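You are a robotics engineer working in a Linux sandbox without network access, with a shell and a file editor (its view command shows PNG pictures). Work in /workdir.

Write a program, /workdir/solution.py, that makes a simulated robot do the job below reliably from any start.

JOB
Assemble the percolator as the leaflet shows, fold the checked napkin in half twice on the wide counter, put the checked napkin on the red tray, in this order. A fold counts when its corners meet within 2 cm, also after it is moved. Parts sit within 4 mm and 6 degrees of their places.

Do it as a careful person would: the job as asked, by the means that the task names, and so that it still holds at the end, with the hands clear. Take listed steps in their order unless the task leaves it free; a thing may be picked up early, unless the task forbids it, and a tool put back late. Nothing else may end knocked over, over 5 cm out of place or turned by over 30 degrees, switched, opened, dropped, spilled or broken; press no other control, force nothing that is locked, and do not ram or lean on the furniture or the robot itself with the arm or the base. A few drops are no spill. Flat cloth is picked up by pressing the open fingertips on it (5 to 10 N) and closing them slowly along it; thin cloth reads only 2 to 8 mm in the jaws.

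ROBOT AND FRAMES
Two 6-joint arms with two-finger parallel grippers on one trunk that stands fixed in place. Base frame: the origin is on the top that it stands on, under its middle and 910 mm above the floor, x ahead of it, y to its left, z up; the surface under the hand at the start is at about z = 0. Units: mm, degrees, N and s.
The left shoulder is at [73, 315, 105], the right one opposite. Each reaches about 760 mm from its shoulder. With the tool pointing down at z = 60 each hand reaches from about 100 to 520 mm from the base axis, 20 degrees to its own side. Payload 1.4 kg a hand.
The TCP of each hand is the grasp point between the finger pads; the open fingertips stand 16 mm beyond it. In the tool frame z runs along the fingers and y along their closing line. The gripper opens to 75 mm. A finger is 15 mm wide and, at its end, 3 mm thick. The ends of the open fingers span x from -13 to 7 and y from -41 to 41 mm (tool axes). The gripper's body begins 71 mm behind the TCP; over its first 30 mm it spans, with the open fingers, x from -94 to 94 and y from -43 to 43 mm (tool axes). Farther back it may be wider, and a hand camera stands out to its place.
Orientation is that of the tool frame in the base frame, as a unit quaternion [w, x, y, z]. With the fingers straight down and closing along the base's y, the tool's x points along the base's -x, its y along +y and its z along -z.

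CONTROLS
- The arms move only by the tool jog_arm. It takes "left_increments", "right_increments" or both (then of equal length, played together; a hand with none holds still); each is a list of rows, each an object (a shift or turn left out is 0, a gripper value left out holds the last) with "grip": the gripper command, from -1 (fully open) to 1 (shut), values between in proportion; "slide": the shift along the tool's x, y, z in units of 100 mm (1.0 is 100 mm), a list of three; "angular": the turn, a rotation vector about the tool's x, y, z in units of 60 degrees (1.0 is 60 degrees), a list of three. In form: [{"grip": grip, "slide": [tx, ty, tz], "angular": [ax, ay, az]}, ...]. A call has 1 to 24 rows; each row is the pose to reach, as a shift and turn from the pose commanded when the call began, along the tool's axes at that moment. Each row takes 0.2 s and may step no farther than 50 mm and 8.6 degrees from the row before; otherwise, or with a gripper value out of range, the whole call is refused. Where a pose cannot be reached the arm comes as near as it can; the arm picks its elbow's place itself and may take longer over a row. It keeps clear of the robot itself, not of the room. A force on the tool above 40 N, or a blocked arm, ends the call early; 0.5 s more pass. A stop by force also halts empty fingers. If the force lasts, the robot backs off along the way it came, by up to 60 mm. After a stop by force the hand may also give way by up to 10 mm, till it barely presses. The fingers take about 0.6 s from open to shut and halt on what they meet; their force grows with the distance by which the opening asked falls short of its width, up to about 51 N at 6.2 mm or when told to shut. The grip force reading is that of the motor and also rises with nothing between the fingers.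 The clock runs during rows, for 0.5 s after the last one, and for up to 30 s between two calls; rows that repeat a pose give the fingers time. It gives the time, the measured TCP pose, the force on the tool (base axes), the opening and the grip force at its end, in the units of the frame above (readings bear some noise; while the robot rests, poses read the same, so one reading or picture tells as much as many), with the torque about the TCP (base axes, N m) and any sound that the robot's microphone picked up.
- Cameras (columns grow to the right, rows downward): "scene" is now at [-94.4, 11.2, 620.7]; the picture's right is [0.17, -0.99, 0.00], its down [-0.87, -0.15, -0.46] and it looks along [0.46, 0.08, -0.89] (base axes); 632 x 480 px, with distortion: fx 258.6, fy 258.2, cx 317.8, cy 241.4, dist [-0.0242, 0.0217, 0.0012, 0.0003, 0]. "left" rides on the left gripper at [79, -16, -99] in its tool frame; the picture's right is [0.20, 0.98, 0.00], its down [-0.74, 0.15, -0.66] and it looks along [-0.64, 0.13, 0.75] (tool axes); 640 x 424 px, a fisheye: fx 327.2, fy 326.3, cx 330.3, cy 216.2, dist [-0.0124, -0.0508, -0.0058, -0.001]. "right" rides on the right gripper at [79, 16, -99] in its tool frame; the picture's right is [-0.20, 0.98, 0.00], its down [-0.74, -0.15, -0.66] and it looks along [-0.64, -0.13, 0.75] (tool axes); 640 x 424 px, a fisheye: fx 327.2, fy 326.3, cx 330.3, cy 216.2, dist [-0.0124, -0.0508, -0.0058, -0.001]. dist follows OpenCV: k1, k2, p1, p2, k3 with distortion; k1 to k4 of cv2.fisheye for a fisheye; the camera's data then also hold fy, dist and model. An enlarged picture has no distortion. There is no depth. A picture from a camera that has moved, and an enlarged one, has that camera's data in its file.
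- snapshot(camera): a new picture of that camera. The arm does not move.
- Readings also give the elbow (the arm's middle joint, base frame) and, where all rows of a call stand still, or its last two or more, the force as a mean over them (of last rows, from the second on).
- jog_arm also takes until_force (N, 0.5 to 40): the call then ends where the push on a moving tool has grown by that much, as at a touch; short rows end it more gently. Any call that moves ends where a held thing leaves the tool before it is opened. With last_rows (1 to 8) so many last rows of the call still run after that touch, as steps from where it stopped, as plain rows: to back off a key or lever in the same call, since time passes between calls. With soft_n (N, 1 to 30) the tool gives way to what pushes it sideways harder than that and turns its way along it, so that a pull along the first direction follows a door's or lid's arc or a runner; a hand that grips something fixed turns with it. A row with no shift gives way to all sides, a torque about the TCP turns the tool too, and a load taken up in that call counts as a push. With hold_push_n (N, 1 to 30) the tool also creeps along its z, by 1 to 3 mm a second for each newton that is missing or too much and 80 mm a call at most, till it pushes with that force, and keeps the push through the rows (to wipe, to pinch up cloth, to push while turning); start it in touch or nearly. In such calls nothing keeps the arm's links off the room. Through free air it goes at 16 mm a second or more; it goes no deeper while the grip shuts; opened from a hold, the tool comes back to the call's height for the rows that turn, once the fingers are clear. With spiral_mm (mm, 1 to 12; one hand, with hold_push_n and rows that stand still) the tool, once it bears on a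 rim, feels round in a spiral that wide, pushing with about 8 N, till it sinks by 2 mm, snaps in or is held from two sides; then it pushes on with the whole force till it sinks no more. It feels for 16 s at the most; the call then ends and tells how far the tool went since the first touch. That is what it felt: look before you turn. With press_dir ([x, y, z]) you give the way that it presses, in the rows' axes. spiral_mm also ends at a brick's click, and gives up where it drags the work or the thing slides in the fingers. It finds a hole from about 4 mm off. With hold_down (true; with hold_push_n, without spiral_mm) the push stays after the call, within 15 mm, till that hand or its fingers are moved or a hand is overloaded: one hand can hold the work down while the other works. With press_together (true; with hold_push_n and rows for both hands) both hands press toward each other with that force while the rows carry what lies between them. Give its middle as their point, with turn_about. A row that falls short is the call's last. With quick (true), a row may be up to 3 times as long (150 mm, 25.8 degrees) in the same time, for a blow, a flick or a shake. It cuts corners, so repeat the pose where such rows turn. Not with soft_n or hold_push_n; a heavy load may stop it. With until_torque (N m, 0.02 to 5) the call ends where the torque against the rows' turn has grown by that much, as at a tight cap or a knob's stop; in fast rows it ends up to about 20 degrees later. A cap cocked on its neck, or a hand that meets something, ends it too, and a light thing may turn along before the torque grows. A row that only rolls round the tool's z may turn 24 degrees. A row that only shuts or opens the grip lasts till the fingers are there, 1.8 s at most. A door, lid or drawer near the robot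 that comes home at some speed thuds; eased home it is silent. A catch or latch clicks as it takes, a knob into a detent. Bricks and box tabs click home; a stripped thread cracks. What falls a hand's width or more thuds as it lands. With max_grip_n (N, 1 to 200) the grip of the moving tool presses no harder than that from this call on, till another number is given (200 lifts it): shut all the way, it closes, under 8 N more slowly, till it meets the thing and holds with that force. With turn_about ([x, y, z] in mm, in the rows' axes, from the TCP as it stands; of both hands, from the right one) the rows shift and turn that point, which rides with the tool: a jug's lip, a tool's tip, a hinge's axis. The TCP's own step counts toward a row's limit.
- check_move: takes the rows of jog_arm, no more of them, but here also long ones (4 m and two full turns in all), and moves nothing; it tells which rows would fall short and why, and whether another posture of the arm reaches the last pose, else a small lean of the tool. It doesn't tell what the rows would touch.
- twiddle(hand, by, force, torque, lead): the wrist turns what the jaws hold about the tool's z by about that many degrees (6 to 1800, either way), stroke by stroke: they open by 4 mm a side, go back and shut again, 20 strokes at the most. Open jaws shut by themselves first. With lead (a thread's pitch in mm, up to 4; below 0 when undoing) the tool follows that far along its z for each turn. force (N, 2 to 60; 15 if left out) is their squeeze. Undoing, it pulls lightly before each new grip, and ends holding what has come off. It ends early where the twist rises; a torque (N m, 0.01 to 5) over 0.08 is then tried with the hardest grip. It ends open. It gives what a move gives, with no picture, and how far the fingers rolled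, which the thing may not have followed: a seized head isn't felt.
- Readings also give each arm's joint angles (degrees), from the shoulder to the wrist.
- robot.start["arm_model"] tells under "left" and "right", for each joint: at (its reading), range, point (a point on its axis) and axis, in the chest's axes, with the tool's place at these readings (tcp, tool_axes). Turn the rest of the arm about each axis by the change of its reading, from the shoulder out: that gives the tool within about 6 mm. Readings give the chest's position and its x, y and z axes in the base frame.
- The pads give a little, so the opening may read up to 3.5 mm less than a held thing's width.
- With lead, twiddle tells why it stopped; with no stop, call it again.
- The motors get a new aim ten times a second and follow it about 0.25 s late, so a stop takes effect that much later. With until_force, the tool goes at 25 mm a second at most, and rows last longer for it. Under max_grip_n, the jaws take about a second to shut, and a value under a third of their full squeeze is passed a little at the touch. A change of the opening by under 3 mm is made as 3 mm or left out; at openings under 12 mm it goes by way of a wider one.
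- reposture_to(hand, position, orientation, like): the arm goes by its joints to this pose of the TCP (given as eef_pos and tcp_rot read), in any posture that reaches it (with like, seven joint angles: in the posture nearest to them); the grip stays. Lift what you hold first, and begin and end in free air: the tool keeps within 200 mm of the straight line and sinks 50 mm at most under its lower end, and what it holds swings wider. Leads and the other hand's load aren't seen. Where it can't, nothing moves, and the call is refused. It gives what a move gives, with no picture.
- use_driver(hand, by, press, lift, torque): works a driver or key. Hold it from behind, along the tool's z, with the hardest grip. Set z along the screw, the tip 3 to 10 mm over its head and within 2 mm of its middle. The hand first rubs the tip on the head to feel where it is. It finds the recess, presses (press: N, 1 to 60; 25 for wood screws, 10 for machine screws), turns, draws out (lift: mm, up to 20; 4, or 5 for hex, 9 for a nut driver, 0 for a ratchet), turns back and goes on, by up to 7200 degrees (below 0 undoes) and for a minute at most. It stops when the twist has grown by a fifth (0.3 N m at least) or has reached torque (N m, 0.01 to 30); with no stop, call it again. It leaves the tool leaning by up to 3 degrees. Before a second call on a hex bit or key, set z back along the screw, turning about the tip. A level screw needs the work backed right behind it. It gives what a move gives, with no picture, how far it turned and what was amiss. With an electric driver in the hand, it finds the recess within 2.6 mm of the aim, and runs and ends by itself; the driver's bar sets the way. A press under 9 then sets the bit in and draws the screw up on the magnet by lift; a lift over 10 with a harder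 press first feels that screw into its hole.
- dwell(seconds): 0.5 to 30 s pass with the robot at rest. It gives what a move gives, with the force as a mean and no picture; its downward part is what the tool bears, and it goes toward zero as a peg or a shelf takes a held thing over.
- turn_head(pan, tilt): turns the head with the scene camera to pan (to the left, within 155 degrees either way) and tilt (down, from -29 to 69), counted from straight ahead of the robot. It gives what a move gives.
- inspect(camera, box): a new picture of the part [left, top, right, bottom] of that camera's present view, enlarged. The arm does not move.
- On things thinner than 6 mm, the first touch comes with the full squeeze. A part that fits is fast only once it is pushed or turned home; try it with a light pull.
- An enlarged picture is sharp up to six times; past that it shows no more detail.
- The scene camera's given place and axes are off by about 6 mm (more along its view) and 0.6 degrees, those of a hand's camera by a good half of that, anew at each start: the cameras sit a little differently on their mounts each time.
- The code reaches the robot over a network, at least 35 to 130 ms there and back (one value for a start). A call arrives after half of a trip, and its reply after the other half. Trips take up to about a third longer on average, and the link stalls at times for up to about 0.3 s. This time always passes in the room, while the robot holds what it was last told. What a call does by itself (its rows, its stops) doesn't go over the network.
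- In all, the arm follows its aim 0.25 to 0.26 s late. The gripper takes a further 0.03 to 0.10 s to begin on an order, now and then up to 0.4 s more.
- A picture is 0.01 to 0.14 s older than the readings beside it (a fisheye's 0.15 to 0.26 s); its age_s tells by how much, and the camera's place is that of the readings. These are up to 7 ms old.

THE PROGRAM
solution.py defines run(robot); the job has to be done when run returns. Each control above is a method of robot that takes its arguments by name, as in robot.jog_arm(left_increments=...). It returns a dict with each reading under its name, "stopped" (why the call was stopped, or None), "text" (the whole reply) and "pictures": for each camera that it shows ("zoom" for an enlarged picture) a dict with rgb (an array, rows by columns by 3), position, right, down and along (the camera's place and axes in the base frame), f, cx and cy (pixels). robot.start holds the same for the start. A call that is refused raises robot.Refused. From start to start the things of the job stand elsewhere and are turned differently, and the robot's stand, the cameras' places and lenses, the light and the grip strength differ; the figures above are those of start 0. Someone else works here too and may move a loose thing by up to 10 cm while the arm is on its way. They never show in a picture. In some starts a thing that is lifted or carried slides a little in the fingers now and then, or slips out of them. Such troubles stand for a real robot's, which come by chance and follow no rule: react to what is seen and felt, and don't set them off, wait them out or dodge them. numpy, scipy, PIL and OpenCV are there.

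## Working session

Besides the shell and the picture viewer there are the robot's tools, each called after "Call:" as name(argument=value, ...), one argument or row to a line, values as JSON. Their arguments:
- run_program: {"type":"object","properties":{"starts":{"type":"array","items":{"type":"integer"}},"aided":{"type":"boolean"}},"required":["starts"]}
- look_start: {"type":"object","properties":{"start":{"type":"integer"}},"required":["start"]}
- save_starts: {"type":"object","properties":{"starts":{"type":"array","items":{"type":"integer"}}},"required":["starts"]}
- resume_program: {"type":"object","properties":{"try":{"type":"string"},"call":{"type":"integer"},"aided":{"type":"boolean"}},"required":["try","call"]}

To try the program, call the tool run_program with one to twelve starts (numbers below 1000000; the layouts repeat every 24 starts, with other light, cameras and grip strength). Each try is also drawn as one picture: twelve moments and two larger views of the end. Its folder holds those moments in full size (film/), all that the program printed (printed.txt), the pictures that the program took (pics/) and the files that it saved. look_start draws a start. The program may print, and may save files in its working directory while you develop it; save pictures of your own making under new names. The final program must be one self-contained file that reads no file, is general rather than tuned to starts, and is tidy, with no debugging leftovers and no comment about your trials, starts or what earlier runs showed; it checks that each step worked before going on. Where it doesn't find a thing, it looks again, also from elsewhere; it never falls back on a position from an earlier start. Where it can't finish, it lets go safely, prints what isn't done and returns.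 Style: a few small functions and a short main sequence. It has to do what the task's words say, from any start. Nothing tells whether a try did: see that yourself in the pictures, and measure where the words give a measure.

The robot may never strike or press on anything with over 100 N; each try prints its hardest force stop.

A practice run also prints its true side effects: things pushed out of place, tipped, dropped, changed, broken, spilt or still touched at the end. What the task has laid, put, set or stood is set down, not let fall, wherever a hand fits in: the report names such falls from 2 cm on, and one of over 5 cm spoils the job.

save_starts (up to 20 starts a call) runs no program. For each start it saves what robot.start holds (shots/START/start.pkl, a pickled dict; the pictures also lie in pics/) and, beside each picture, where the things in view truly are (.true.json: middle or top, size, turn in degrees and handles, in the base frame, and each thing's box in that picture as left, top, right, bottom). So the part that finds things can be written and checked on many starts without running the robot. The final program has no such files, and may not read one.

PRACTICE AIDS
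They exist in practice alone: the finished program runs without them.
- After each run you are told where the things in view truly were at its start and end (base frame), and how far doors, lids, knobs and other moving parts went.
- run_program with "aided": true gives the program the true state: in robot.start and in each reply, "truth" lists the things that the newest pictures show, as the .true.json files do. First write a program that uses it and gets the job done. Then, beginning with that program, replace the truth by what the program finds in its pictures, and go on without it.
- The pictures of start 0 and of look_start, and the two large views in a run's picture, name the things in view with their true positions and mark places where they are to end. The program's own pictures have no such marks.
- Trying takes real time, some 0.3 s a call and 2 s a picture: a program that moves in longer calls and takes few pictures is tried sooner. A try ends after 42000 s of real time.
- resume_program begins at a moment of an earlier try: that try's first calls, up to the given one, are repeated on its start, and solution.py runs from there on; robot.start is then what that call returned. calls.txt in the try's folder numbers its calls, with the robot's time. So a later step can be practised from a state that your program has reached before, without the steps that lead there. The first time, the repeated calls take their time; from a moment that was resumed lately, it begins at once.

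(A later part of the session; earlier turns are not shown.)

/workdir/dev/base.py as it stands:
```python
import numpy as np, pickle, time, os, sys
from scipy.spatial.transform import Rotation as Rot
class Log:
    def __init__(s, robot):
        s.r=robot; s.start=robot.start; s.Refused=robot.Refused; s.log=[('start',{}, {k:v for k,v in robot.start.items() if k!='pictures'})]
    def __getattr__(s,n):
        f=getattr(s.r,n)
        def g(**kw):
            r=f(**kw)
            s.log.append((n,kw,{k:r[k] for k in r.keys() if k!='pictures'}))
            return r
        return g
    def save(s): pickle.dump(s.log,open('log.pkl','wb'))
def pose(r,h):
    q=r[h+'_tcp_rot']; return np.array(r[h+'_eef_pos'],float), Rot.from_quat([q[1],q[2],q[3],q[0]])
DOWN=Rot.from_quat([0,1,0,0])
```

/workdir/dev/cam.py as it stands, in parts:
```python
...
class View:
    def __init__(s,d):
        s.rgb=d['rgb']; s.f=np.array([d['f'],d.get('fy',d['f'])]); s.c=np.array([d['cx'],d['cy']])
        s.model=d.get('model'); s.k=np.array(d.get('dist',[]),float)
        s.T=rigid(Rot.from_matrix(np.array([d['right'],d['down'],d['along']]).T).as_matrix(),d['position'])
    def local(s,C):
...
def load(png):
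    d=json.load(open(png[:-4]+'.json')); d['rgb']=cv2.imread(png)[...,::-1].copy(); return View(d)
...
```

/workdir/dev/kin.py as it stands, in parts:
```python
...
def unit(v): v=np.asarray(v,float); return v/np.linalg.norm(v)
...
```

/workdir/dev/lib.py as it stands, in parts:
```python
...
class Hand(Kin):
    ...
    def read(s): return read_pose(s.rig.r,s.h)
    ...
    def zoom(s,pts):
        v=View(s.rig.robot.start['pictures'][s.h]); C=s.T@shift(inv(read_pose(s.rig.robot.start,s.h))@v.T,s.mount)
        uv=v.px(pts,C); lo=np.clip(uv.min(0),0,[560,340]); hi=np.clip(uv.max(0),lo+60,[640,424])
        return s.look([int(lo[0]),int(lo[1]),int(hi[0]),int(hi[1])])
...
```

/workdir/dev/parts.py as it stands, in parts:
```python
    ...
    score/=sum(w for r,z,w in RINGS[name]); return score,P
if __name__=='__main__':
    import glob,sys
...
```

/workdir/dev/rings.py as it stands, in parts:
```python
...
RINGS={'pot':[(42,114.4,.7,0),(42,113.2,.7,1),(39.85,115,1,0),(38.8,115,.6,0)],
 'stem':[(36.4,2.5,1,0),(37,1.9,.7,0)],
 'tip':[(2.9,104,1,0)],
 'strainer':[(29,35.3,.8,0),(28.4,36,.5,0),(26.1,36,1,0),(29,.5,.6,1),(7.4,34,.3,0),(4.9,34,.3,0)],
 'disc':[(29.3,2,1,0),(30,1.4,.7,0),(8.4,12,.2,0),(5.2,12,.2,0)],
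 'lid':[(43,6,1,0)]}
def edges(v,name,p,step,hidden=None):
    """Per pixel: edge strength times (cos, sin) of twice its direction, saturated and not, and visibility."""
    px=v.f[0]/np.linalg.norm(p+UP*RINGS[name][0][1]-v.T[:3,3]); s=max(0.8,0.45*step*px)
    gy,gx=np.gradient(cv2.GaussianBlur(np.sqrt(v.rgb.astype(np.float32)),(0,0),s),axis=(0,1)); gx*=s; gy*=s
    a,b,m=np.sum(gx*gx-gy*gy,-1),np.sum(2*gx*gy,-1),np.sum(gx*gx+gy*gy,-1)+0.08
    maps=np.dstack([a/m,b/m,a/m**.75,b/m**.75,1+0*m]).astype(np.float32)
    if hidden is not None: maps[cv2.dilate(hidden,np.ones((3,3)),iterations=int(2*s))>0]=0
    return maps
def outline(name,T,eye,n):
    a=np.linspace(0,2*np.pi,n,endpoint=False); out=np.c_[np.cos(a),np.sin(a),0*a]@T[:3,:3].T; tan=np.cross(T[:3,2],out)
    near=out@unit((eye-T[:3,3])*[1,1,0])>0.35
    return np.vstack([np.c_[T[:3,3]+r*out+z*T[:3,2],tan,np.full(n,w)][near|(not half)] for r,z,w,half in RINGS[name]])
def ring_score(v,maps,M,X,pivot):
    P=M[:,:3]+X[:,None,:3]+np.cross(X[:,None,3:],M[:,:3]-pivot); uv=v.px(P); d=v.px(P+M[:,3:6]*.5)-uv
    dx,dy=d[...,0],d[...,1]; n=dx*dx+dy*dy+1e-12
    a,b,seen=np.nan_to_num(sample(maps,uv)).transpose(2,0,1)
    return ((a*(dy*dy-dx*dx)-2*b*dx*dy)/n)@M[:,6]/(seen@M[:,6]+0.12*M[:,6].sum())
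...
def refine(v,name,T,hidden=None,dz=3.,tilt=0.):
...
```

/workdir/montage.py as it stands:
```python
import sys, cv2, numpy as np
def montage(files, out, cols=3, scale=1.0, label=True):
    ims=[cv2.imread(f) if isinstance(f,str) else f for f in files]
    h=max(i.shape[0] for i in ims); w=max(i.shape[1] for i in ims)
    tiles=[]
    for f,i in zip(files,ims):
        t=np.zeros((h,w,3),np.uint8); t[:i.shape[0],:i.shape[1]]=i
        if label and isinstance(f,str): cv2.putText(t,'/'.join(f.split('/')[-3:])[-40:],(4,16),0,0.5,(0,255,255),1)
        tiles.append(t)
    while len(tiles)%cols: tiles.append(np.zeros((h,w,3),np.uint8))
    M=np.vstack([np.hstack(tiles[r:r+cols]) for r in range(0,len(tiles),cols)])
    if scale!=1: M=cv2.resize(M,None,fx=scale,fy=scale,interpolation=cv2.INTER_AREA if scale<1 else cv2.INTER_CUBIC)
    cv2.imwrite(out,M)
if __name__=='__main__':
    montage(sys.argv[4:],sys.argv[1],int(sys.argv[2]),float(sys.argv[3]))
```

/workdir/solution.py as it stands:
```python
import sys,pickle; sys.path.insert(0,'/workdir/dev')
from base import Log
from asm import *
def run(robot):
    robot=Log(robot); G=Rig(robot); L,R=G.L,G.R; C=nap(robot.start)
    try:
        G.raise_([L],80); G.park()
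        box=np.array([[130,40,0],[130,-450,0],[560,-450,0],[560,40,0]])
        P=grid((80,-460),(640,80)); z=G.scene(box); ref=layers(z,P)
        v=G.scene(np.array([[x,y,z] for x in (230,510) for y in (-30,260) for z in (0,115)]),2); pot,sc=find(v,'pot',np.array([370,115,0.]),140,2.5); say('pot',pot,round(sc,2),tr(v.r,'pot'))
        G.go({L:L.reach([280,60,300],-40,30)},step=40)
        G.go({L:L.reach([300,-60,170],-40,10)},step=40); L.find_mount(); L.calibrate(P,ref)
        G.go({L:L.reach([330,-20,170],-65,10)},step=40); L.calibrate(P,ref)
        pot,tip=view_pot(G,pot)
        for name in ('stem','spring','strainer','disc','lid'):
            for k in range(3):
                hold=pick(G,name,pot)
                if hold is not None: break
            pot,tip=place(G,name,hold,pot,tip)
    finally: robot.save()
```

```bash
cd /workdir && for d in runs/022_*; do echo == $d; grep -E "STOP|lean|after|down|unreach" $d/out.txt | cut -c1-200 | tr -s ' ' | tr '\n' ';' | sed 's/;\([a-z]* lean\)/\n\1/g'; echo; tail -3 $d/printed.txt; done
```

```text
== runs/022_start0
 after [355.5 108.7 0. 0. ] [355.5 108.7 0. 0. ]
stem lean 18 roll 15 clear 5; down [0.5 0.5 4.9] [ 0.7 -0.8 1.7]; after [357. 109. 4. 0.] [355.5 108.7 0. 0. ]
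spring lean 18 roll 0 clear 12; down [ 10.8 -6.1 101.7] [-6.1 2.5 17.9]; after [358. 86. 9. 91.] [355.5 108.7 0. 0. ]
strainer lean 18 roll 15 clear 12; down [ 3.7 -1.1 67.1] [ 0. -0.6 0.3]; after [358. 107. 48. 0.] [355.5 108.7 0. 0. ]
disc lean 18 roll 0 clear 12; down [ 2.3 -2. 99.9] [ 0.3 -0.5 0.7]; after [357. 107. 84. 0.] [355.5 108.7 0. 0. ]
lid lean 18 roll 0 clear 12; down [ 2. -0.6 108.6] [ 1.6 -0.9 1.2]; after [355. 109. 109. 0.];
== runs/022_start1
 after [280.5 49.7 0. 0. ] [280.5 49.7 0. 0. ]
stem lean 18 roll 0 clear 12; down [ 0.3 -0.3 6.7] [-0.1 0. 1.1]; after [281. 51. 4. 0.] [280.5 49.7 0. 0. ]
spring lean 18 roll 0 clear 12; down [ 2.2 -1.4 60.9] [0.2 0. 0.8]; after [283. 50. 48. 0.] [280.5 50.7 0. 0. ]
strainer lean 18 roll 30 clear 11; down [ 3. -0.7 63.6] [-0.5 -1.3 0.7]; after [282. 52. 64. 0.] [280.5 50.7 0. 0. ]
disc lean 18 roll 15 clear 12; down [ 1.7 1.3 101.5] [ 0.4 -0.3 0.3]; after [283. 50. 100. 0.] [280.5 50.7 0. 0. ]
lid lean 18 roll 0 clear 12; down [ 0. -2. 111.8] [ 2.6 -2.7 2.7]; after [283. 48. 109. 0.];
== runs/022_start10
 after [364.4 203. 0. 0. ] [364.4 203. 0. 0. ]
stem lean 18 roll 15 clear 2; down [-0.3 0.5 8.3] [-0.1 0.6 0.8]; after [366. 204. 4. 0.] [364.4 203. 0. 0. ]
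spring lean 18 roll 0 clear -199;STOP stopped in row 4 (left hand): the force on the tool passed its limit at 40 N (the readings are from after the stop); the commanded pose is now the measured one []
spring lean 18 roll 0 clear 12; down [ 1.9 0.5 54.3] [-0.6 0.3 2.1]; after [393. 201. 6. 104.] [363.5 204.8 0. 0. ]
strainer lean 18 roll 0 clear 12; down [ 0.2 -1.5 64.5] [ 2.8 -0.6 0.7]; after [364. 203. 48. 0.] [363.5 204.8 0. 0. ]
disc lean 18 roll 0 clear 12; down [ 0.7 -1.2 100.2] [0.5 0.1 0.5]; after [365. 203. 84. 0.] [363.5 204.8 0. 0. ]
lid lean 18 roll 0 clear 12; down [ -0.1 0.1 111.7] [ 1.1 -0.1 0.2];STOP None ["left hand out of reach, approached as far as the arm can: row 1 (row 1: the arm can't take that pose from this"]; after [363. 205. 109. 0.];
== runs/022_start14
 after [437.3 21.5 0. 0. ] [437.3 21.5 0. 0. ]
stem lean 27 roll 0 clear 12; down [ 1.3 -1.9 5.6] [ 2.3 -1.1 1.9]; after [439. 20. 4. 0.] [437.3 21.5 0. 0. ]
spring lean 18 roll 0 clear 12; down [ 2.3 -3. 58.2] [ 1.7 -1. 0.8]; after [438. 21. 48. 0.] [437.3 21.5 0. 0. ]
strainer lean 18 roll 0 clear 12; down [ 2.7 -3.4 62.6] [-2.5 3. -1.2]; after [439. 20. 64. 0.] [437.3 21.5 0. 0. ]
disc lean 18 roll 0 clear 12; down [ 0.6 -0.8 100.9] [ 0.4 -1.4 1.9]; after [439. 20. 100. 0.] [437.3 21.5 0. 0. ]
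lid lean 18 roll 0 clear -105; down [ -0.3 -1.5 111.9] [ 4.8 -2.9 1. ]; after [437. 21. 109. 0.];
== runs/022_start18
 after [462.3 13.8 0. 0. ] [462.3 13.8 0. 0. ];
    L=G.L; R,H,gz,gw,entry,seat=PART[name]; over=np.r_[pot[:2],127+gz]; p=scene_find(G,name)
                                                       ~~~^^^^
TypeError: 'NoneType' object is not subscriptable
== runs/022_start3
 after [434.8 112.8 0. 0. ] [434.8 112.8 0. 0. ]
stem lean 23 roll 0 clear 12
stem lean 23 roll 15 clear 12; down [ 1. -1.3 5.4] [ 1.1 -1.1 3.4]; after [437. 112. 4. 0.] [434.8 112.8 0. 0. ]
spring lean 18 roll 0 clear 12; down [ 3.2 -1. 58.5] [1.3 0.4 1.7]; after [437. 114. 48. 0.] [434.6 113.9 0. 0. ]
strainer lean 18 roll 0 clear 12; down [ 3.7 -0.8 63.3] [ 1.2 -0.7 0.7]; after [437. 114. 64. 0.] [434.6 113.9 0. 0. ]
disc lean 18 roll 0 clear 12; down [ 2.2 0.1 101.4] [ 4.2 -1.5 4.6]; after [436. 115. 100. 0.] [434.6 113.9 0. 0. ]
lid lean 18 roll 0 clear 12; down [ 0.6 -0.1 110.1] [ 1.8 -1.6 2.9]; after [435. 114. 109. 0.];
```

```bash
cd /workdir && for s in 0 10; do sed -n '/ tip \[/,/^strainer \[/p' runs/022_start$s/out.txt | sed '/^strainer \[/q' | cut -c1-130| tr -s ' '; done; python3 - <<'E'
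import pickle,glob
for s in (0,10):
    print([f[-14:] for f in sorted(glob.glob(f'runs/022_start{s}/*.jpg'))][10:32])
E
```

```text
 tip [3. 0.4 0. ] 0.78 [1.5 0.3 4. 0. ]
spring [303.3 359.2 4. ] 0.7 [305. 354. 4. 0.]
spring lean 18 roll 0 clear 12
 sight spring [-12.5 6.5 0. ] 0.96
 sight spring [-1. -0.5 0. ] 1.06
 sight spring [-0.5 -1.5 0. ] 1.08
 tip err [ 0.6 -0.3 -0.3]
 width 12.8
 sight pot [-0.3 -0.7 0.4] 0.77
 err [ 4.3 2.1 135.4] true [ 4.5 2.3 136. 0. ] 12.8
 sight pot [ 0.3 1.1 -1.7] 0.69
 err [ 1.7 0.7 118.2] true [ 1.5 1.3 116. 1. ] 12.8
 sight pot [-0.4 -1.3 -0.4] 0.64
 err [ 1.5 0.5 110.8] true [ 2.5 0.3 109. 0. ] 12.8
 sight pot [0.8 1.2 0.2] 0.64
 err [ 1.8 -0.6 111.6] true [ 2.5 -0.7 111. 0. ] 12.8
 sight pot [0.7 0.2 0.4] 0.64
 err [ 2.4 -0.7 111.1] true [ 3.5 -0.7 110. 0. ] 12.8
 down [ 10.8 -6.1 101.7] [-6.1 2.5 17.9]
 before [365. 104. 102. 25.]
 sight pot [-0.5 0.6 0.8] 0.73
 after [358. 86. 9. 91.] [355.5 108.7 0. 0. ]
 tip [ 3.1 -0.9 0. ] 0.77 [1.5 0.3 4. 0. ]
strainer [281.4 273.4 4. ] 0.81 [285. 269. 4. 0.]
 tip [2.8 1.2 0. ] 0.76 [1.6 1. 4. 0. ]
spring [574.2 215. 4. ] 0.74 [263. 428. 4. 0.]
spring lean 18 roll 0 clear -199
STOP stopped in row 4 (left hand): the force on the tool passed its limit at 40 N (the readings are from after the stop); the comm
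 sight spring [22.5 29. 0. ] 0.32
spring [273.3 434.2 4. ] 0.71 [263. 428. 4. 0.]
spring lean 18 roll 0 clear 12
 sight spring [-19.5 -11.5 0. ] 1.05
 sight spring [2. 0.5 0. ] 1.0
 sight spring [-2. -3. 0.] 1.03
 tip err [-0.3 -0.6 -1.4]
 width 13.2
 sight pot [-0.4 -1.3 -0.7] 0.71
 err [ 3.2 3.2 136.5] true [ 4.6 4. 135. 1. ] 13.2
 sight pot [ 1.2 -1.5 -1.9] 0.59
 err [ 1. 2.5 121.6] true [ 3.6 2. 118. 1. ] 13.2
 sight pot [-0. 0.3 0.2] 0.58
 err [ 3.1 1.2 111.1] true [ 5.6 0. 108. 1. ] 13.2
 down [ 1.9 0.5 54.3] [-0.6 0.3 2.1]
 before [368. 204. 49. 29.]
 sight pot [-1.8 4.2 1.5] 0.63
 after [393. 201. 6. 104.] [363.5 204.8 0. 0. ]
 tip [-0.4 0.2 0. ] 0.78 [-1.5 0.2 4. 0. ]
strainer [331. 364.6 4. ] 0.79 [320. 362. 4. 0.]
['0/f11_stem.jpg', 't0/f12_pot.jpg', '0/f13_stem.jpg', 't0/f14_pot.jpg', '0/f15_stem.jpg', 't0/f16_pot.jpg', 't0/f17_pot.jpg', 't0/f18_tip.jpg', '9_strainer.jpg', 't0/f20_lid.jpg', '0/f21_disc.jpg', 't0/f22_pot.jpg', 't0/f23_pot.jpg', 't0/f24_pot.jpg', 't0/f25_pot.jpg', 't0/f26_pot.jpg', 't0/f27_pot.jpg', 't0/f28_tip.jpg', '9_strainer.jpg', '0_strainer.jpg', '1_strainer.jpg', '2_strainer.jpg']
['0/f11_stem.jpg', '10/f12_pot.jpg', '0/f13_stem.jpg', '10/f14_pot.jpg', '0/f15_stem.jpg', '10/f16_pot.jpg', '10/f17_pot.jpg', '10/f18_tip.jpg', '9_strainer.jpg', '10/f20_lid.jpg', '0/f21_disc.jpg', '2_strainer.jpg', '10/f23_lid.jpg', '0/f24_disc.jpg', '10/f25_pot.jpg', '10/f26_pot.jpg', '10/f27_pot.jpg', '10/f28_pot.jpg', '10/f29_tip.jpg', '0_strainer.jpg', '1_strainer.jpg', '2_strainer.jpg']
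```

```bash
cd /workdir && ls runs/022_start10/pics/*zoom.png | sed -n '12,22p' | xargs -n1 basename | tr '\n' ' '; python3 montage.py pics/m.png 4 0.62 runs/022_start0/f18*g runs/022_start0/f26*g $(ls runs/022_start0/pics/*left.png | sed -n 6p) runs/022_start0/f28*g $(ls runs/022_start10/pics/*zoom.png | sed -n '13p;18p') runs/022_start10/f27*g $(ls runs/022_start10/pics/*left.png | sed -n 6p)
```

```text
039_zoom.png 047_zoom.png 050_zoom.png 054_zoom.png 057_zoom.png 061_zoom.png 063_zoom.png 065_zoom.png 073_zoom.png 075_zoom.png 077_zoom.png 
```

View /workdir/pics/m.png

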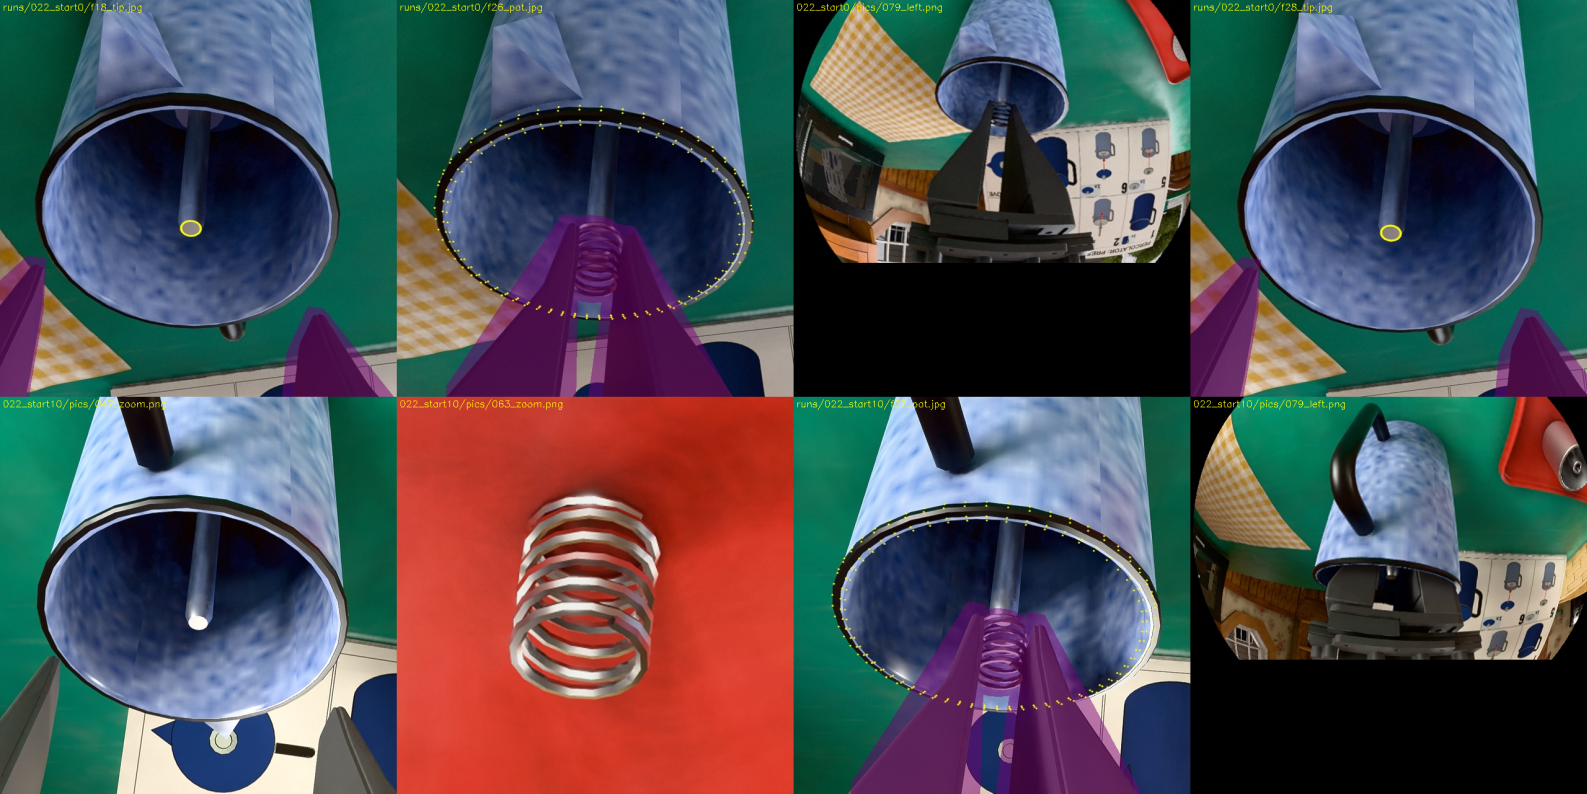

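```bash
cd /workdir && cat > dev/errs.py <<'E'
import sys,re,glob,numpy as np
np.set_printoptions(precision=1,suppress=True,linewidth=200)
num=lambda s:np.array([float(x) for x in re.findall(r'-?\d+\.?\d*',s)])
for d in sorted(glob.glob(f'/workdir/runs/{sys.argv[1]}_*')):
    name=None; E={}; H={}; pot=None
    for l in open(d+'/out.txt'):
        w=l.split()
        if len(w)>1 and w[1]=='lean': name=w[0]
        if w[0]=='pot': pot=num(l)[:2]; a=np.arctan2(pot[1]-300,pot[0]-60); Rm=np.array([[np.cos(a),np.sin(a),0],[-np.sin(a),np.cos(a),0],[0,0,1]])
        if w[0]=='err' and 'None' not in l: x=num(l); E.setdefault(name,[]).append(Rm@(x[:3]-x[3:6]))
        if w[0]=='tip' and w[1]!='err' and 'None' not in l and name!='disc': x=num(l); E.setdefault('tip',[]).append(Rm@(x[:3]-x[4:7])*[1,1,0])
        if w[0]=='held': x=num(l); H[name]=max(H.get(name,0),np.abs(x[:3]).max())
    print(d[-8:],*[f'{k} {np.mean(v,0)}' for k,v in E.items()],'held',*H.values())
E
python3 dev/errs.py 022
```

```text
2_start0 stem [ 0.5 -0.1  1.7] tip [1.7 0.2 0. ] spring [-0.4 -0.4  1. ] strainer [ 3.2  0.4 -1.8] disc [1.1 0.4 0.8] lid [ 1.2 -0.4  1.7] held 4.7 1.4 2.1 7.3
2_start1 stem [-0.3 -0.2  0.7] tip [0.7 0.1 0. ] spring [ 0.2 -0.   1.2] strainer [ 2.6  0.7 -1.9] disc [-0.9  0.6  0.9] lid [0.7 0.8 2.1] held 2.6 1.2 1.7 2.1
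_start10 stem [-0.  -0.2  0.9] tip [1.1 0.4 0. ] spring [-2.2 -0.4  2.7] strainer [ 2.5 -0.2 -1.3] disc [-0.1  0.1  0.5] lid [ 1.3 -0.7 -0.1] held 2.6 1.7 1.7 1.8
_start14 stem [-0.4 -1.1  1.4] tip [1.1 0.  0. ] spring [ 0.6 -1.2  0.6] strainer [ 2.4 -0.1 -2. ] disc [-0.3 -0.3  0.9] lid [ 0.2 -0.6  1.7] held 1.7 2.0 2.3 2.2
_start18 held
2_start3 stem [-0.4 -0.2  1.2] tip [1.2 0.7 0. ] spring [-0.5 -0.3  3.4] strainer [ 2.3  0.1 -1. ] disc [-0.3  0.1  1.3] lid [0.7 0.2 1.5] held 1.7 1.3 1.6 1.8
```

```bash
cd /workdir && grep -E "lean|held|width| err \[.*true" runs/022_start0/out.txt | tr -s ' ' | sed -n '1,8p;36,60p' | cut -c1-120; cat > dev/tune.py <<'E'
from rings import *
import rings,glob,pickle,sys
def samples(run,name):
    for d in sorted(glob.glob(f'/workdir/runs/{run}_*')):
        js={(json.load(open(f))['f'],json.load(open(f))['cx'],json.load(open(f))['cy'],tuple(json.load(open(f))['position'])):f for f in glob.glob(d+'/pics/*zoom.json')}
        for f in sorted(glob.glob(d+'/f*.pkl')):
            T,fo,c,sh,n,P,hid=pickle.load(open(f,'rb'))
            if n!=name or hid is None: continue
            k=min((k for k in js if abs(k[0]-fo[0])<.01 and abs(k[1]-c[0])<.01 and abs(k[2]-c[1])<.01),key=lambda k:np.linalg.norm(np.array(k[3])-T[:3,3]))
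            v=load(js[k][:-5]+'.png'); v.T=T; yield v,P,cv2.imdecode(hid,0)
if __name__=='__main__':
    name=sys.argv[1]; S=list(samples('022',name))[::2]; print(len(S))
    for it in range(2):
        D=[]
        for v,P,hid in S:
            T,q=refine(v,name,P,hid,4,.03 if name=='strainer' else 0); D.append((v,T,edges(v,name,T[:3,3],.3,hid)[...,2:].copy()))
        R=list(RINGS[name])
        for k,(r,z,w,half) in enumerate(R):
            best=[]
            for dr in np.arange(-1.5,1.6,.15):
                for dz in np.arange(-2,2.1,.25):
                    RINGS[name]=[(r+dr,z+dz,1,half)]; best.append((np.mean([ring_score(v,m,outline(name,T,v.T[:3,3],48),np.zeros((1,6)),T[:3,3])[0] for v,T,m in D]),r+dr,z+dz))
            print(R[k],'->',np.round(max(best),2),'at model',round(best[len(best)//2][0],2))
        RINGS[name]=R; break
E
cd dev; python3 tune.py strainer
```

```text
stem lean 18 roll 15 clear 5
 width 6.8
 held [-0.2 0.9 2.3 -0.1 -0.1 -0. ] 0.69
 err [ -1.5 5.4 138.2] true [ -2.5 6.3 138. 1. ] 6.8
 held [-0.4 -0.2 -0.2 -0. 0.3 -0. ] 0.68
 err [ -1.7 0.9 128. ] true [ -1.5 1.3 127. 1. ] 6.8
 held [-2.6 0.5 4.7 -0.3 2. 0. ] 0.65
 err [ -2.9 -0.6 118.2] true [ -0.5 -0.7 113. 1. ] 6.8
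 held [-1.2 -0.5 1.3 0. 0. 0. ] 0.52
 err [ -0.2 -2. 120.6] true [ -0.5 -1.7 119. 1. ] 15.8
 held [ 0.8 0.6 -0.6 0. 0. 0. ] 0.53
 err [ 2. -3. 112.4] true [ 1.5 -2.7 111. 1. ] 15.8
 held [ 0.1 0.2 -0.2 0. 0. 0. ] 0.52
 err [ 4.5 -1.6 111.7] true [ 3.5 -1.7 111. 1. ] 15.8
 held [-0. -0.1 -0.2 0. 0. 0. ] 0.54
 err [ 3.6 -1.3 109.1] true [ 2.5 -1.7 108. 1. ] 15.8
lid lean 18 roll 0 clear 12
 width 22.8
 held [ 2. 0.6 -1.1 0. 0. 0. ] 0.47
 err [ 0.9 2. 135.9] true [ -0.5 2.3 134. 1. ] 22.8
 held [ 1.1 -1. -3.2 0. 0. 0. ] 0.52
 err [ 1. 1. 133.9] true [ -0.5 2.3 134. 1. ] 22.8
 held [-0.9 0.1 1.7 0. 0. 0. ] 0.39
 err [ -0.4 1. 131.2] true [ -1.5 2.3 130. 1. ] 22.8
 held [-3.2 1. 5.1 0. 0. 0. ] 0.47
 err [ -3.9 1. 132.3] true [ -1.5 1.3 126. 2. ] 22.8
 held [ 4. -1.5 -7.3 0. 0. 0. ] 0.55
 err [ 2.9 -1.3 124.1] true [ 0.5 0.3 125. 1. ] 22.8
18
(29, 35.3, 0.8, 0) -> [ 0.93 29.15 35.55] at model 0.91
(28.4, 36, 0.5, 0) -> [ 0.94 29.15 35.5 ] at model 0.83
(26.1, 36, 1, 0) -> [ 1.2  26.1  35.75] at model 1.17
(29, 0.5, 0.6, 1) -> [ 1.09 28.85  0.25] at model 1.08
(7.4, 34, 0.3, 0) -> [ 1.27  7.85 33.5 ] at model 1.07
(4.9, 34, 0.3, 0) -> [ 1.42  4.6  33.5 ] at model 1.33
```

```bash
cd /workdir/dev && cat > tune2.py <<'E'
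from tune import *
name=sys.argv[1]; S=list(samples('022',name))[::2]; D=[]
for v,P,hid in S:
    T,q=refine(v,name,P,hid,4,0)
    if q>.55: D.append((v,T,edges(v,name,T[:3,3],.3,hid)[...,2:].copy()))
print(len(D))
def sc(r,z,sel):
    out=[]
    for v,T,m in D:
        RINGS[name]=[(r,z,1,0)]; M=outline(name,T,v.T[:3,3],48); c=(M[:,:2]-T[:2,3])@unit((v.T[:3,3]-T[:3,3])[:2])/r
        out.append(ring_score(v,m,M[sel(c)],np.zeros((1,6)),T[:3,3])[0])
    return np.mean(out)
r0,z0=RINGS[name][0][:2]
np.set_printoptions(precision=2,suppress=True,linewidth=220)
d=np.arange(-2.5,2.6,.25); print('d   ',d)
print('side r',np.array([sc(r0+x,z0,lambda c:abs(c)<.35) for x in d]))
print('near z',np.array([sc(r0,z0+2*x,lambda c:c>.6) for x in d]))
print('far  z',np.array([sc(r0,z0+2*x,lambda c:c<-.5) for x in d]))
if name=='lid':
    rs=np.arange(5,14,.4); zs=np.arange(16,42,.5); A=np.array([[sc(r,z,lambda c:c>-2) for z in zs] for r in rs]); pk=(A==ndi.maximum_filter(A,5))&(A>.2)
    print([(round(rs[i],1),zs[j],round(A[i,j],2)) for i,j in zip(*np.nonzero(pk))])
E
for n in lid stem disc pot; do python3 tune2.py $n; done
```

```text
12
d    [-2.5  -2.25 -2.   -1.75 -1.5  -1.25 -1.   -0.75 -0.5  -0.25  0.    0.25  0.5   0.75  1.    1.25  1.5   1.75  2.    2.25  2.5 ]
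side r [0.02 0.02 0.02 0.03 0.03 0.05 0.11 0.27 0.59 0.94 1.06 0.85 0.55 0.33 0.2  0.14 0.1  0.08 0.07 0.07 0.05]
near z [0.09 0.11 0.1  0.12 0.13 0.16 0.23 0.36 0.55 0.93 1.1  0.75 0.46 0.44 0.53 0.44 0.21 0.11 0.07 0.03 0.01]
far  z [0.03 0.04 0.03 0.05 0.05 0.05 0.08 0.13 0.25 0.41 0.57 0.58 0.41 0.27 0.14 0.12 0.08 0.05 0.05 0.03 0.03]
[(np.float64(7.0), np.float64(38.0), np.float64(0.36)), (np.float64(8.6), np.float64(16.0), np.float64(0.32)), (np.float64(10.6), np.float64(35.5), np.float64(0.21)), (np.float64(12.6), np.float64(34.5), np.float64(0.21))]
17
d    [-2.5  -2.25 -2.   -1.75 -1.5  -1.25 -1.   -0.75 -0.5  -0.25  0.    0.25  0.5   0.75  1.    1.25  1.5   1.75  2.    2.25  2.5 ]
side r [ 0.   -0.   -0.   -0.   -0.   -0.    0.    0.03  0.17  0.64  1.13  1.14  0.76  0.46  0.38  0.34  0.32  0.33  0.31  0.28  0.27]
near z [ 0.07  0.06  0.08  0.12  0.17  0.45  1.    1.17  0.78  0.92  1.07  0.56  0.2   0.08  0.04  0.01  0.01 -0.   -0.   -0.   -0.  ]
far  z [-0.04 -0.03 -0.05 -0.04 -0.04 -0.04 -0.05 -0.04  0.05  0.39  0.72  0.56  0.25  0.11  0.06  0.01 -0.01 -0.03 -0.04 -0.04 -0.04]
8
d    [-2.5  -2.25 -2.   -1.75 -1.5  -1.25 -1.   -0.75 -0.5  -0.25  0.    0.25  0.5   0.75  1.    1.25  1.5   1.75  2.    2.25  2.5 ]
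side r [0.   0.   0.   0.   0.   0.   0.03 0.2  0.39 0.79 1.15 1.   0.63 0.38 0.2  0.12 0.1  0.1  0.1  0.09 0.07]
near z [0.37 0.37 0.32 0.34 0.37 0.39 0.74 1.   0.55 0.59 1.01 0.65 0.31 0.56 0.33 0.15 0.05 0.02 0.01 0.   0.02]
far  z [ 0.04 -0.01 -0.01  0.01  0.06  0.01  0.01  0.04  0.07  0.35  0.88  0.87  0.29  0.08  0.03  0.03  0.03  0.04  0.05  0.03  0.01]
63
d    [-2.5  -2.25 -2.   -1.75 -1.5  -1.25 -1.   -0.75 -0.5  -0.25  0.    0.25  0.5   0.75  1.    1.25  1.5   1.75  2.    2.25  2.5 ]
side r [ 0.52  0.78  1.08  0.94  0.52  0.26  0.24  0.41  0.59  0.73  0.76  0.62  0.44  0.28  0.16  0.06  0.02  0.   -0.   -0.01 -0.02]
near z [0.08 0.09 0.09 0.08 0.1  0.13 0.18 0.54 1.32 1.2  0.91 0.63 0.25 0.45 0.7  0.51 0.38 0.49 0.66 0.71 0.68]
far  z [0.04 0.06 0.08 0.09 0.13 0.22 0.36 0.51 0.54 0.47 0.41 0.27 0.17 0.07 0.03 0.02 0.01 0.02 0.02 0.03 0.04]
```

```bash
cd /workdir && grep -h pressed runs/022_*/out.txt | awk 'NR%4==0' | tr -s ' '; mkdir -p dev/src
cat > dev/src/a_geometry.py <<'E'
"""Assemble the percolator, fold the checked napkin twice and lay it on the red tray."""
import os, pickle  # dbg
from collections import namedtuple

import cv2
import numpy as np
from scipy.spatial.transform import Rotation

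UP = np.array([0.0, 0.0, 1.0])
FLAT = np.array([1.0, 1.0, 0.0])


class Trouble(Exception):
    """A step went wrong in a way that may be worth another attempt."""


def say(*a):  # dbg
    with np.printoptions(precision=1, suppress=True, linewidth=200), open('out.txt', 'a') as f:  # dbg
        print(' '.join(' '.join(f'{x:.2f}' if isinstance(x, (float, np.floating)) else str(x) for x in a).split()), file=f)  # dbg
# ---------------------------------------------------------------- geometry

def rigid(R=np.eye(3), p=(0, 0, 0)):
    T = np.eye(4)
    T[:3, :3], T[:3, 3] = R, p
    return T


def inv(T):
    return rigid(T[:3, :3].T, -T[:3, :3].T @ T[:3, 3])


def apply(T, points):
    return np.asarray(points, float) @ T[:3, :3].T + T[:3, 3]


def rotvec(v):
    return Rotation.from_rotvec(v).as_matrix()


def turn_of(R):
    return Rotation.from_matrix(R).as_rotvec()


def about_z(degrees):
    return rotvec(UP * np.radians(degrees))


def norm(v):
    return np.linalg.norm(v, axis=-1)


def unit(v):
    return np.asarray(v, float) / np.linalg.norm(v)


def heading(v):
    return np.degrees(np.arctan2(v[1], v[0]))


def towards(degrees):
    return about_z(degrees)[:, 0]


def at_height(p, z):
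    return np.array([p[0], p[1], z], float)


def shift(T, d):
    return rigid(T[:3, :3], T[:3, 3] + d)


def gap(A, B):
    """Shift and turn (base axes) that lead from pose A to pose B."""
    return np.r_[B[:3, 3] - A[:3, 3], turn_of(B[:3, :3] @ A[:3, :3].T)]


def nudge(T, d):
    return rigid(rotvec(d[3:]) @ T[:3, :3], T[:3, 3] + d[:3])


def line(A, B, step):
    d = gap(A, B)
    n = int(norm(d[:3]) / step) + 1
    return [nudge(A, d * (i + 1) / n) for i in range(n)]


def circle(centre, radius, n=24):
    a = np.linspace(0, 2 * np.pi, n, endpoint=False)
    return np.asarray(centre, float) + radius * np.c_[np.cos(a), np.sin(a), 0 * a]


def lattice(*axes):
    return np.array(np.meshgrid(*axes, indexing='ij'), float).reshape(len(axes), -1).T


def plane(lo, hi, z, res):
    x, y = np.meshgrid(np.arange(lo[0], hi[0], res), np.arange(lo[1], hi[1], res), indexing='ij')
    return np.dstack([x, y, 0 * x + z])


TIP = np.array([-3.0, 0.0, 16.0])  # between the fingertips, in the tool frame


def tips_at(p, yaw, lean=0):
    """Tool pose with the fingertips at p, pointing down but leaning towards yaw."""
    R = Rotation.from_euler('ZY', [yaw, 180 - lean], degrees=True).as_matrix()
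    return rigid(R, np.asarray(p, float) - R @ TIP)


# ---------------------------------------------------------------- pictures

def sample(image, uv):
    """The image's values at the pixels uv; NaN outside it."""
    uv = np.asarray(uv, np.float32)
    return cv2.remap(image, uv[..., 0], uv[..., 1], cv2.INTER_LINEAR,
                     borderMode=cv2.BORDER_CONSTANT, borderValue=(np.nan,) * 4)


class View:
    """A picture with its camera, and a mask of what is hidden by the hand or its load."""

    def __init__(self, picture):
        self.rgb = picture['rgb'].astype(np.float32)
        self.hidden = np.zeros(self.rgb.shape[:2], np.uint8)
        self.f = np.array([picture['f'], picture.get('fy', picture['f'])])
        self.centre = np.array([picture['cx'], picture['cy']])
        self.model, self.k = picture.get('model'), picture.get('dist')
        axes = np.array([picture['right'], picture['down'], picture['along']]).T
        self.pose = rigid(Rotation.from_matrix(axes).as_matrix(), picture['position'])

    @property
    def eye(self):
        return self.pose[:3, 3]

    def pixels(self, points):
        c, k = (np.asarray(points, float) - self.eye) @ self.pose[:3, :3], self.k
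        if self.model == 'fisheye':
            r = np.hypot(c[..., 0], c[..., 1]) + 1e-9
            t = np.arctan2(r, c[..., 2])
            xy = c[..., :2] * (t * np.polyval([*k[::-1], 1], np.minimum(t, 1.3) ** 2) / r)[..., None]
        else:
            xy = c[..., :2] / np.maximum(c[..., 2:], 1e-3)
            if self.model == 'radial':
                r2 = np.sum(xy * xy, -1, keepdims=True)
                p = np.array([k[3], k[2]])
                xy = xy * (np.polyval([k[4], k[1], k[0], 1], r2) + 2 * (xy @ p)[..., None]) + p * r2
        return xy * self.f + self.centre

    def box(self, points):
        """The part of the picture that holds these points."""
        uv, size = self.pixels(points), np.array(self.rgb.shape[1::-1])
        lo = np.clip(uv.min(0), 0, size - 60)
        return [int(u) for u in (*lo, *np.clip(uv.max(0), lo + 60, size))]

    def hide(self, points):
        hull = cv2.convexHull(np.clip(self.pixels(points), -3000, 3000).astype(np.int32))
        cv2.fillConvexPoly(self.hidden, hull, 1)

    def top_down(self, grid):
        """The colours at the points of a level grid; NaN where they aren't seen."""
        image = sample(np.where(self.hidden[..., None] > 0, np.float32('nan'), self.rgb), self.pixels(grid))
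        d = grid - self.eye
        image[(-d[..., 2] < 0.25 * norm(d)) | (d @ self.pose[:3, 2] < 0.45 * norm(d))] = np.nan
        return image


E
cat > dev/src/b_robot.py <<'E'
# ---------------------------------------------------------------- the robot

JOINTS = [0, 1, 3, 4, 5, 6]  # the joints that move
DRIFT = np.diag(np.r_[np.full(6, np.radians(0.15)), 2, 2, 2] ** 2)
FINGER = np.array([(x, y, z) for z, xs, ys in ((17.5, (7, -9), (-1, 3.5)), (-45, (8, -60), (-1.5, 20)))
                   for x in xs for y in ys])
FINGER_OUTLINES = [  # (y, z) of the open fingers' edges as the left camera sees them against the tool's plane x = 0
    np.array([(-53.9, -23.2), (-46.9, -4.7), (-44.4, 10.3), (-42.4, 23.3), (-40.9, 24.1),
              (-39.4, 23.3), (-36.7, 10.3), (-34.9, -4.7), (-33.7, -23.2)]),
    np.array([(27, -23.2), (30.7, -4.7), (35, 11.5), (41, 22.8), (43.2, 24.8),
              (44.7, 23.5), (46.7, 11.5), (49.7, -4.7), (57, -21.2)])]
HAND_BALLS = np.array([(-15, 22, -25, 24), (-15, -22, -25, 24), (-25, 30, -85, 30), (-25, -30, -85, 30),
                       (-44, 0, -125, 42), (30, 0, -120, 15), (80, 0, -114, 32)], float)


def read_pose(reply, side):
    w, x, y, z = reply[side + '_tcp_rot']
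    return rigid(Rotation.from_quat([x, y, z, w]).as_matrix(), reply[side + '_eef_pos'])


class Arm:
    """One arm. Its true pose is the read one with joint offsets and a shift that are learnt from pictures."""

    def __init__(self, rig, side):
        start = rig.robot.start
        model, chest = start['arm_model'][side], np.array(start['chest position'])
        self.rig, self.side = rig, side
        self.zero, self.limits = np.radians(model['at'])[JOINTS], np.radians(model['range'])[JOINTS]
        self.points = np.array(model['point'])[JOINTS] + chest
        self.axes = np.array([unit(model['axis'][j]) for j in JOINTS])
        self.tool = rigid(Rotation.from_matrix(np.array(model['tool_axes']).T).as_matrix(), model['tcp'] + chest)
        self.base = self.points[0] * FLAT
        self.lens = View(start['pictures'][side])
        self.camera = inv(read_pose(start, side)) @ self.lens.pose
        self.offsets, self.bias, self.mount = np.zeros(6), np.zeros(3), np.zeros(3)
        self.cov = np.diag(np.r_[np.radians([1.5, 2, 2, 4, 3, 4]), 8, 8, 3] ** 2)

    def chain(self, q):
        """The tool's pose, its Jacobian and the joints' places at the angles q."""
        T, axes, points = np.eye(4), [], []
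        for axis, point, angle in zip(self.axes, self.points, q - self.zero):
            axes.append(T[:3, :3] @ axis)
            points.append(apply(T, point))
            R = rotvec(axis * angle)
            T = T @ rigid(R, point - R @ point)
        T = T @ self.tool
        return T, np.c_[np.cross(axes, T[:3, 3] - points), axes].T, np.array(points)

    def invert(self, T, q):
        weight = np.array([1, 1, 1, 200, 200, 200])
        for _ in range(40):
            now, J, _ = self.chain(q)
            e, J = gap(now, T) * weight, J * weight[:, None]
            if np.abs(e).max() < 0.05:
                break
            dq = np.linalg.solve(J.T @ J + 25 * np.eye(6), J.T @ e)
            q = q + dq * min(1, 0.4 / np.abs(dq).max())
        return q, np.abs(e).max() < 0.5

    def solve(self, T):
        """The joint readings for the true pose T, and the degrees they have to spare."""
        q, found = self.invert(shift(T, -self.bias), np.radians([self.bearing(T[:3, 3]), 25, 80, 70, 90, 0]))
        q = q - self.offsets
        return q, np.degrees(min(*(q - self.limits[:, 0]), *(self.limits[:, 1] - q))) if found else -99

    def update(self, reply):
        self.read, self.width = read_pose(reply, self.side), reply[self.side + '_width']
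        self.q = self.invert(self.read, np.radians(reply[self.side + '_joint angles'])[JOINTS])[0]

    @property
    def pose(self):
        return shift(self.chain(self.q + self.offsets)[0], self.bias)

    @property
    def tip(self):
        return apply(self.pose, TIP)

    def bearing(self, p):
        return heading(p - self.base)

    def upright(self, p, roll=0, lean=0):
        """A pose with the tips at p that leans outward by `lean`, or by as much more as the joints need."""
        for angle in np.arange(lean, 90, 2):
            R = Rotation.from_euler('ZYZ', [self.bearing(p), 180 - angle, -roll], degrees=True).as_matrix()
            T = rigid(R, p - R @ TIP)
            if self.solve(T)[1] > 3:
                return T
        raise Trouble(f'the {self.side} hand cannot reach {np.round(p)}')

    def swing(self, goal):
        """A path to the goal that curves round the arm's base."""
        ends = [(self.bearing(T[:3, 3]), norm((T[:3, 3] - self.base)[:2]), T[2, 3]) for T in (self.pose, goal)]
        first, last = (about_z(-end[0]) @ T[:3, :3] for end, T in zip(ends, (self.pose, goal)))
        turn = turn_of(last @ first.T)
        return [rigid(about_z(a) @ rotvec(turn * i / 4) @ first, self.base + r * towards(a) + UP * z)
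                for i, (a, r, z) in enumerate(np.linspace(*ends, 5))][1:]

    def clearance(self, T, posts=()):
        """The room (mm) between the hand at T and its own arm or the posts (place, radius, top)."""
        q, spare = self.solve(T)
        if spare < 2:
            return spare - 100
        balls, radii = apply(T, HAND_BALLS[:, :3]), HAND_BALLS[:, 3]
        shoulder, elbow = self.chain(q)[2][1:3]
        link = elbow - shoulder
        along = np.clip((balls - shoulder) @ link / (link @ link), 0, 1)
        room = [norm(balls - shoulder - along[:, None] * link) - 36]
        for place, radius, top in (*posts, (self.base, 58, 150)):
            room.append(np.hypot(np.maximum(norm((balls - place)[:, :2]) - radius, 0), np.maximum(balls[:, 2] - top, 0)))
        return np.min(room - radii)

    def sensitivity(self, p):
        """How the place and turn of the hand at the point p depend on the offsets and the shift."""
        T, J, _ = self.chain(self.q + self.offsets)
        J[:3] += np.cross(J[3:].T, p - T[:3, 3]).T
        return np.c_[J, np.eye(6, 3)]

    def learn(self, p, error, sigma):
        """Kalman update with the seen error of the hand's place and turn at the point p."""
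        H, cov = self.sensitivity(p), self.cov + DRIFT
        gain = cov @ H.T @ np.linalg.inv(H @ cov @ H.T + np.diag(sigma) ** 2)
        step = gain @ error
        self.offsets, self.bias, self.cov = self.offsets + step[:6], self.bias + step[6:], cov - gain @ H @ cov

    def learn_height(self, p, z, sigma):
        self.learn(p, [0, 0, z - p[2], 0, 0, 0], [99, 99, sigma, 1, 1, 1])

    def look(self, points=None):
        """A picture of the hand's camera, enlarged on the points if there are any."""
        robot = self.rig.robot
        self.lens.pose = self.pose @ shift(self.camera, self.mount)
        if points is None:
            view = View(robot.snapshot(camera=self.side)['pictures'][self.side])
        else:
            view = View(robot.inspect(camera=self.side, box=self.lens.box(points))['pictures']['zoom'])
        view.pose = self.pose @ shift(inv(self.read) @ view.pose, self.mount)
        for sign in (-1, 1):
            view.hide(apply(self.pose, (FINGER + [0, self.width / 2, 0]) * [1, sign, 1]))
        return view

    def find_mount(self):
        """Work out where the camera sits from where it shows the fully open fingers."""
        view, mirror = self.look(), np.array([1, 1 if self.side == 'left' else -1, 1])
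        grid = np.roll(plane((-75, -45), (75, 40), 0, 0.25), 1, -1) * mirror
        image = np.sqrt(np.nan_to_num(sample(view.rgb, view.pixels(apply(self.pose, grid)))))
        gy, gz = np.gradient(cv2.GaussianBlur(image, (0, 0), 1.5), axis=(0, 1))
        eye, rows, values = apply(inv(self.pose), view.eye), [], []
        for outline in FINGER_OUTLINES:
            score = 0
            for a, b in zip(outline, outline[1:]):
                t = unit(b - a)
                edge = np.sqrt(norm(gy * t[1] - gz * t[0])) - 0.5 * np.sqrt(norm(gy * t[0] + gz * t[1]))
                for i, j in np.round((np.linspace(a, b, 10)[1:-1] + [75, 45]) * 4).astype(int):
                    score = score + edge[i - 48:i + 49, j - 48:j + 49]
            seen = np.array(np.unravel_index(cv2.GaussianBlur(score, (0, 0), 1).argmax(), score.shape)) / 4 - 12
            ray = unit(np.r_[0, outline[4] + seen] * mirror - eye)
            rows.append(np.eye(3) - np.outer(ray, ray))
            values.append(rows[-1] @ (np.r_[0, outline[4]] * mirror - eye))
        A, b = np.vstack(rows), np.concatenate(values)
        move = np.linalg.solve(A.T @ A + 0.0025 * np.eye(3), A.T @ b)
        say('mount', self.side, move, np.abs(A @ move - b).max())  # dbg
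        if np.abs(A @ move - b).max() > 0.8:
            return False
        self.mount = self.mount + move
        return True


class Rig:
    """Both arms and the scene camera."""

    def __init__(self, robot):
        self.robot, self.heard = robot, ''
        self.arms = self.left, self.right = Arm(self, 'left'), Arm(self, 'right')
        self.lens = View(robot.start['pictures']['scene'])
        for arm in self.arms:
            arm.update(robot.start)

    def jog(self, rows, **options):
        try:
            reply = self.robot.jog_arm(**{arm.side + '_increments': r for arm, r in rows.items()}, **options)
        except self.robot.Refused as refusal:
            say('REFUSED', str(refusal)[:200])  # dbg
            raise Trouble(str(refusal))
        for arm in self.arms:
            arm.update(reply)
        self.heard += ''.join(text for text in reply['text'].split('\n') if text.startswith('heard'))
        notes = [l[:230] for l in reply['text'].split('\n') if 'reach' in l or 'leant' in l or l.startswith('heard')]  # dbg
        if reply['stopped'] or notes: say('NOTE', str(reply['stopped'])[:130], notes)  # dbg
        if reply['stopped']:
            raise Trouble(reply['stopped'])

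    def go(self, paths, step=40, turn=8, width=None):
        """Lead the arms together through their true poses, by at most `step` mm and `turn` degrees a row."""
        arms = list(paths)
        origin = now = [arm.read for arm in arms]
        rows = []
        for goals in zip(*(path if isinstance(path, list) else [path] for path in paths.values())):
            gaps = np.array([gap(T, arm.chain(arm.solve(goal)[0])[0]) for arm, T, goal in zip(arms, now, goals)])
            n = int(max(*norm(gaps[:, :3]) / step, *np.degrees(norm(gaps[:, 3:])) / turn)) + 1
            rows += [[nudge(T, d * (i + 1) / n) for T, d in zip(now, gaps)] for i in range(n)]
            now = rows[-1]
        for i in range(0, len(rows), 24):
            batch = rows[i:i + 24]
            self.jog({arm: [jog_row(inv(origin[k]) @ row[k], width) for row in batch] for k, arm in enumerate(arms)})
            origin = batch[-1]

    def settle(self, goals, tolerance=1.5, **options):
        """Go to the goals, and make up for what the soft joints fall short by."""
        self.go(goals, **options)
        for _ in range(2):
            short = {arm: T for arm, T in goals.items()
                     if norm(gap(arm.pose, T) * [1, 1, 1, 100, 100, 100]) > tolerance}
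            if short:
                self.go(short)

    def jaws(self, arm, *widths):
        self.jog({arm: [jog_row(np.eye(4), width) for width in widths]})

    def push(self, arm, force, widths):
        """Press straight down with that force for one row per opening (None keeps the grip)."""
        self.jog({arm: [jog_row(np.eye(4), width) for width in widths]},
                 hold_push_n=force, press_dir=(-arm.pose[2, :3]).tolist())

    def rise(self, arm, z):
        """Take the hand straight up to the height z, leaning it as far as that needs."""
        if arm.tip[2] < z:
            R = about_z(-arm.bearing(arm.tip)) @ arm.pose[:3, :3]
            lean, roll = np.degrees(np.arctan2(R[0, 2], -R[2, 2])), -np.degrees(np.arctan2(R[0, 1], R[1, 1]))
            heights = np.linspace(arm.tip[2], z, 4)[1:]
            self.go({arm: [arm.upright(at_height(arm.tip, h), roll, lean) for h in heights]}, step=25)

    def park(self, *arms):
        """Hold the hands high, out of the scene camera's way."""
        self.go({arm: arm.swing(tips_at(arm.base + [280, 0, 375], 0, 70)) for arm in arms or self.arms}, step=45)

    def scene(self, xs, ys, zs=(0,)):
        """An enlarged picture of the scene camera that holds this region."""
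        return View(self.robot.inspect(camera='scene', box=self.lens.box(lattice(xs, ys, zs)))['pictures']['zoom'])


def jog_row(T, width):
    row = {'slide': (T[:3, 3] / 100).tolist(), 'angular': (np.degrees(turn_of(T[:3, :3])) / 60).tolist()}
    if width is not None:
        row['grip'] = float(1 - 2 * width / 75)
    return row


E
cat > dev/build.py <<'E'
import sys,glob,re
final='--final' in sys.argv; extra=[a for a in sys.argv[1:] if a.endswith('.py')]
files=sorted(glob.glob('/workdir/dev/src/[a-y]_*.py'))+(extra or ['/workdir/dev/src/z_main.py'])
s=''.join(open(f).read() for f in files)
if final: s=''.join(l for l in s.splitlines(True) if not l.rstrip().endswith('# dbg'))
open('/workdir/solution.py','w').write(s); compile(s,'solution.py','exec'); print(len(s.splitlines()),'lines')
E
```

```text
 pressed [ 4.3 -3.6 104.2] [-3.6 2.4 17.5] True
 pressed [ 0.7 -4.1 107.8] [-3.1 4. 19.4] True
 pressed [ 3.7 -1.5 104.9] [-5.1 2.4 19.6] True
 pressed [ 2.3 -4.9 107.4] [-0.5 1.3 14.6] True
 pressed [ 3.2 -1.6 106.8] [-5.8 3. 15. ] True
```

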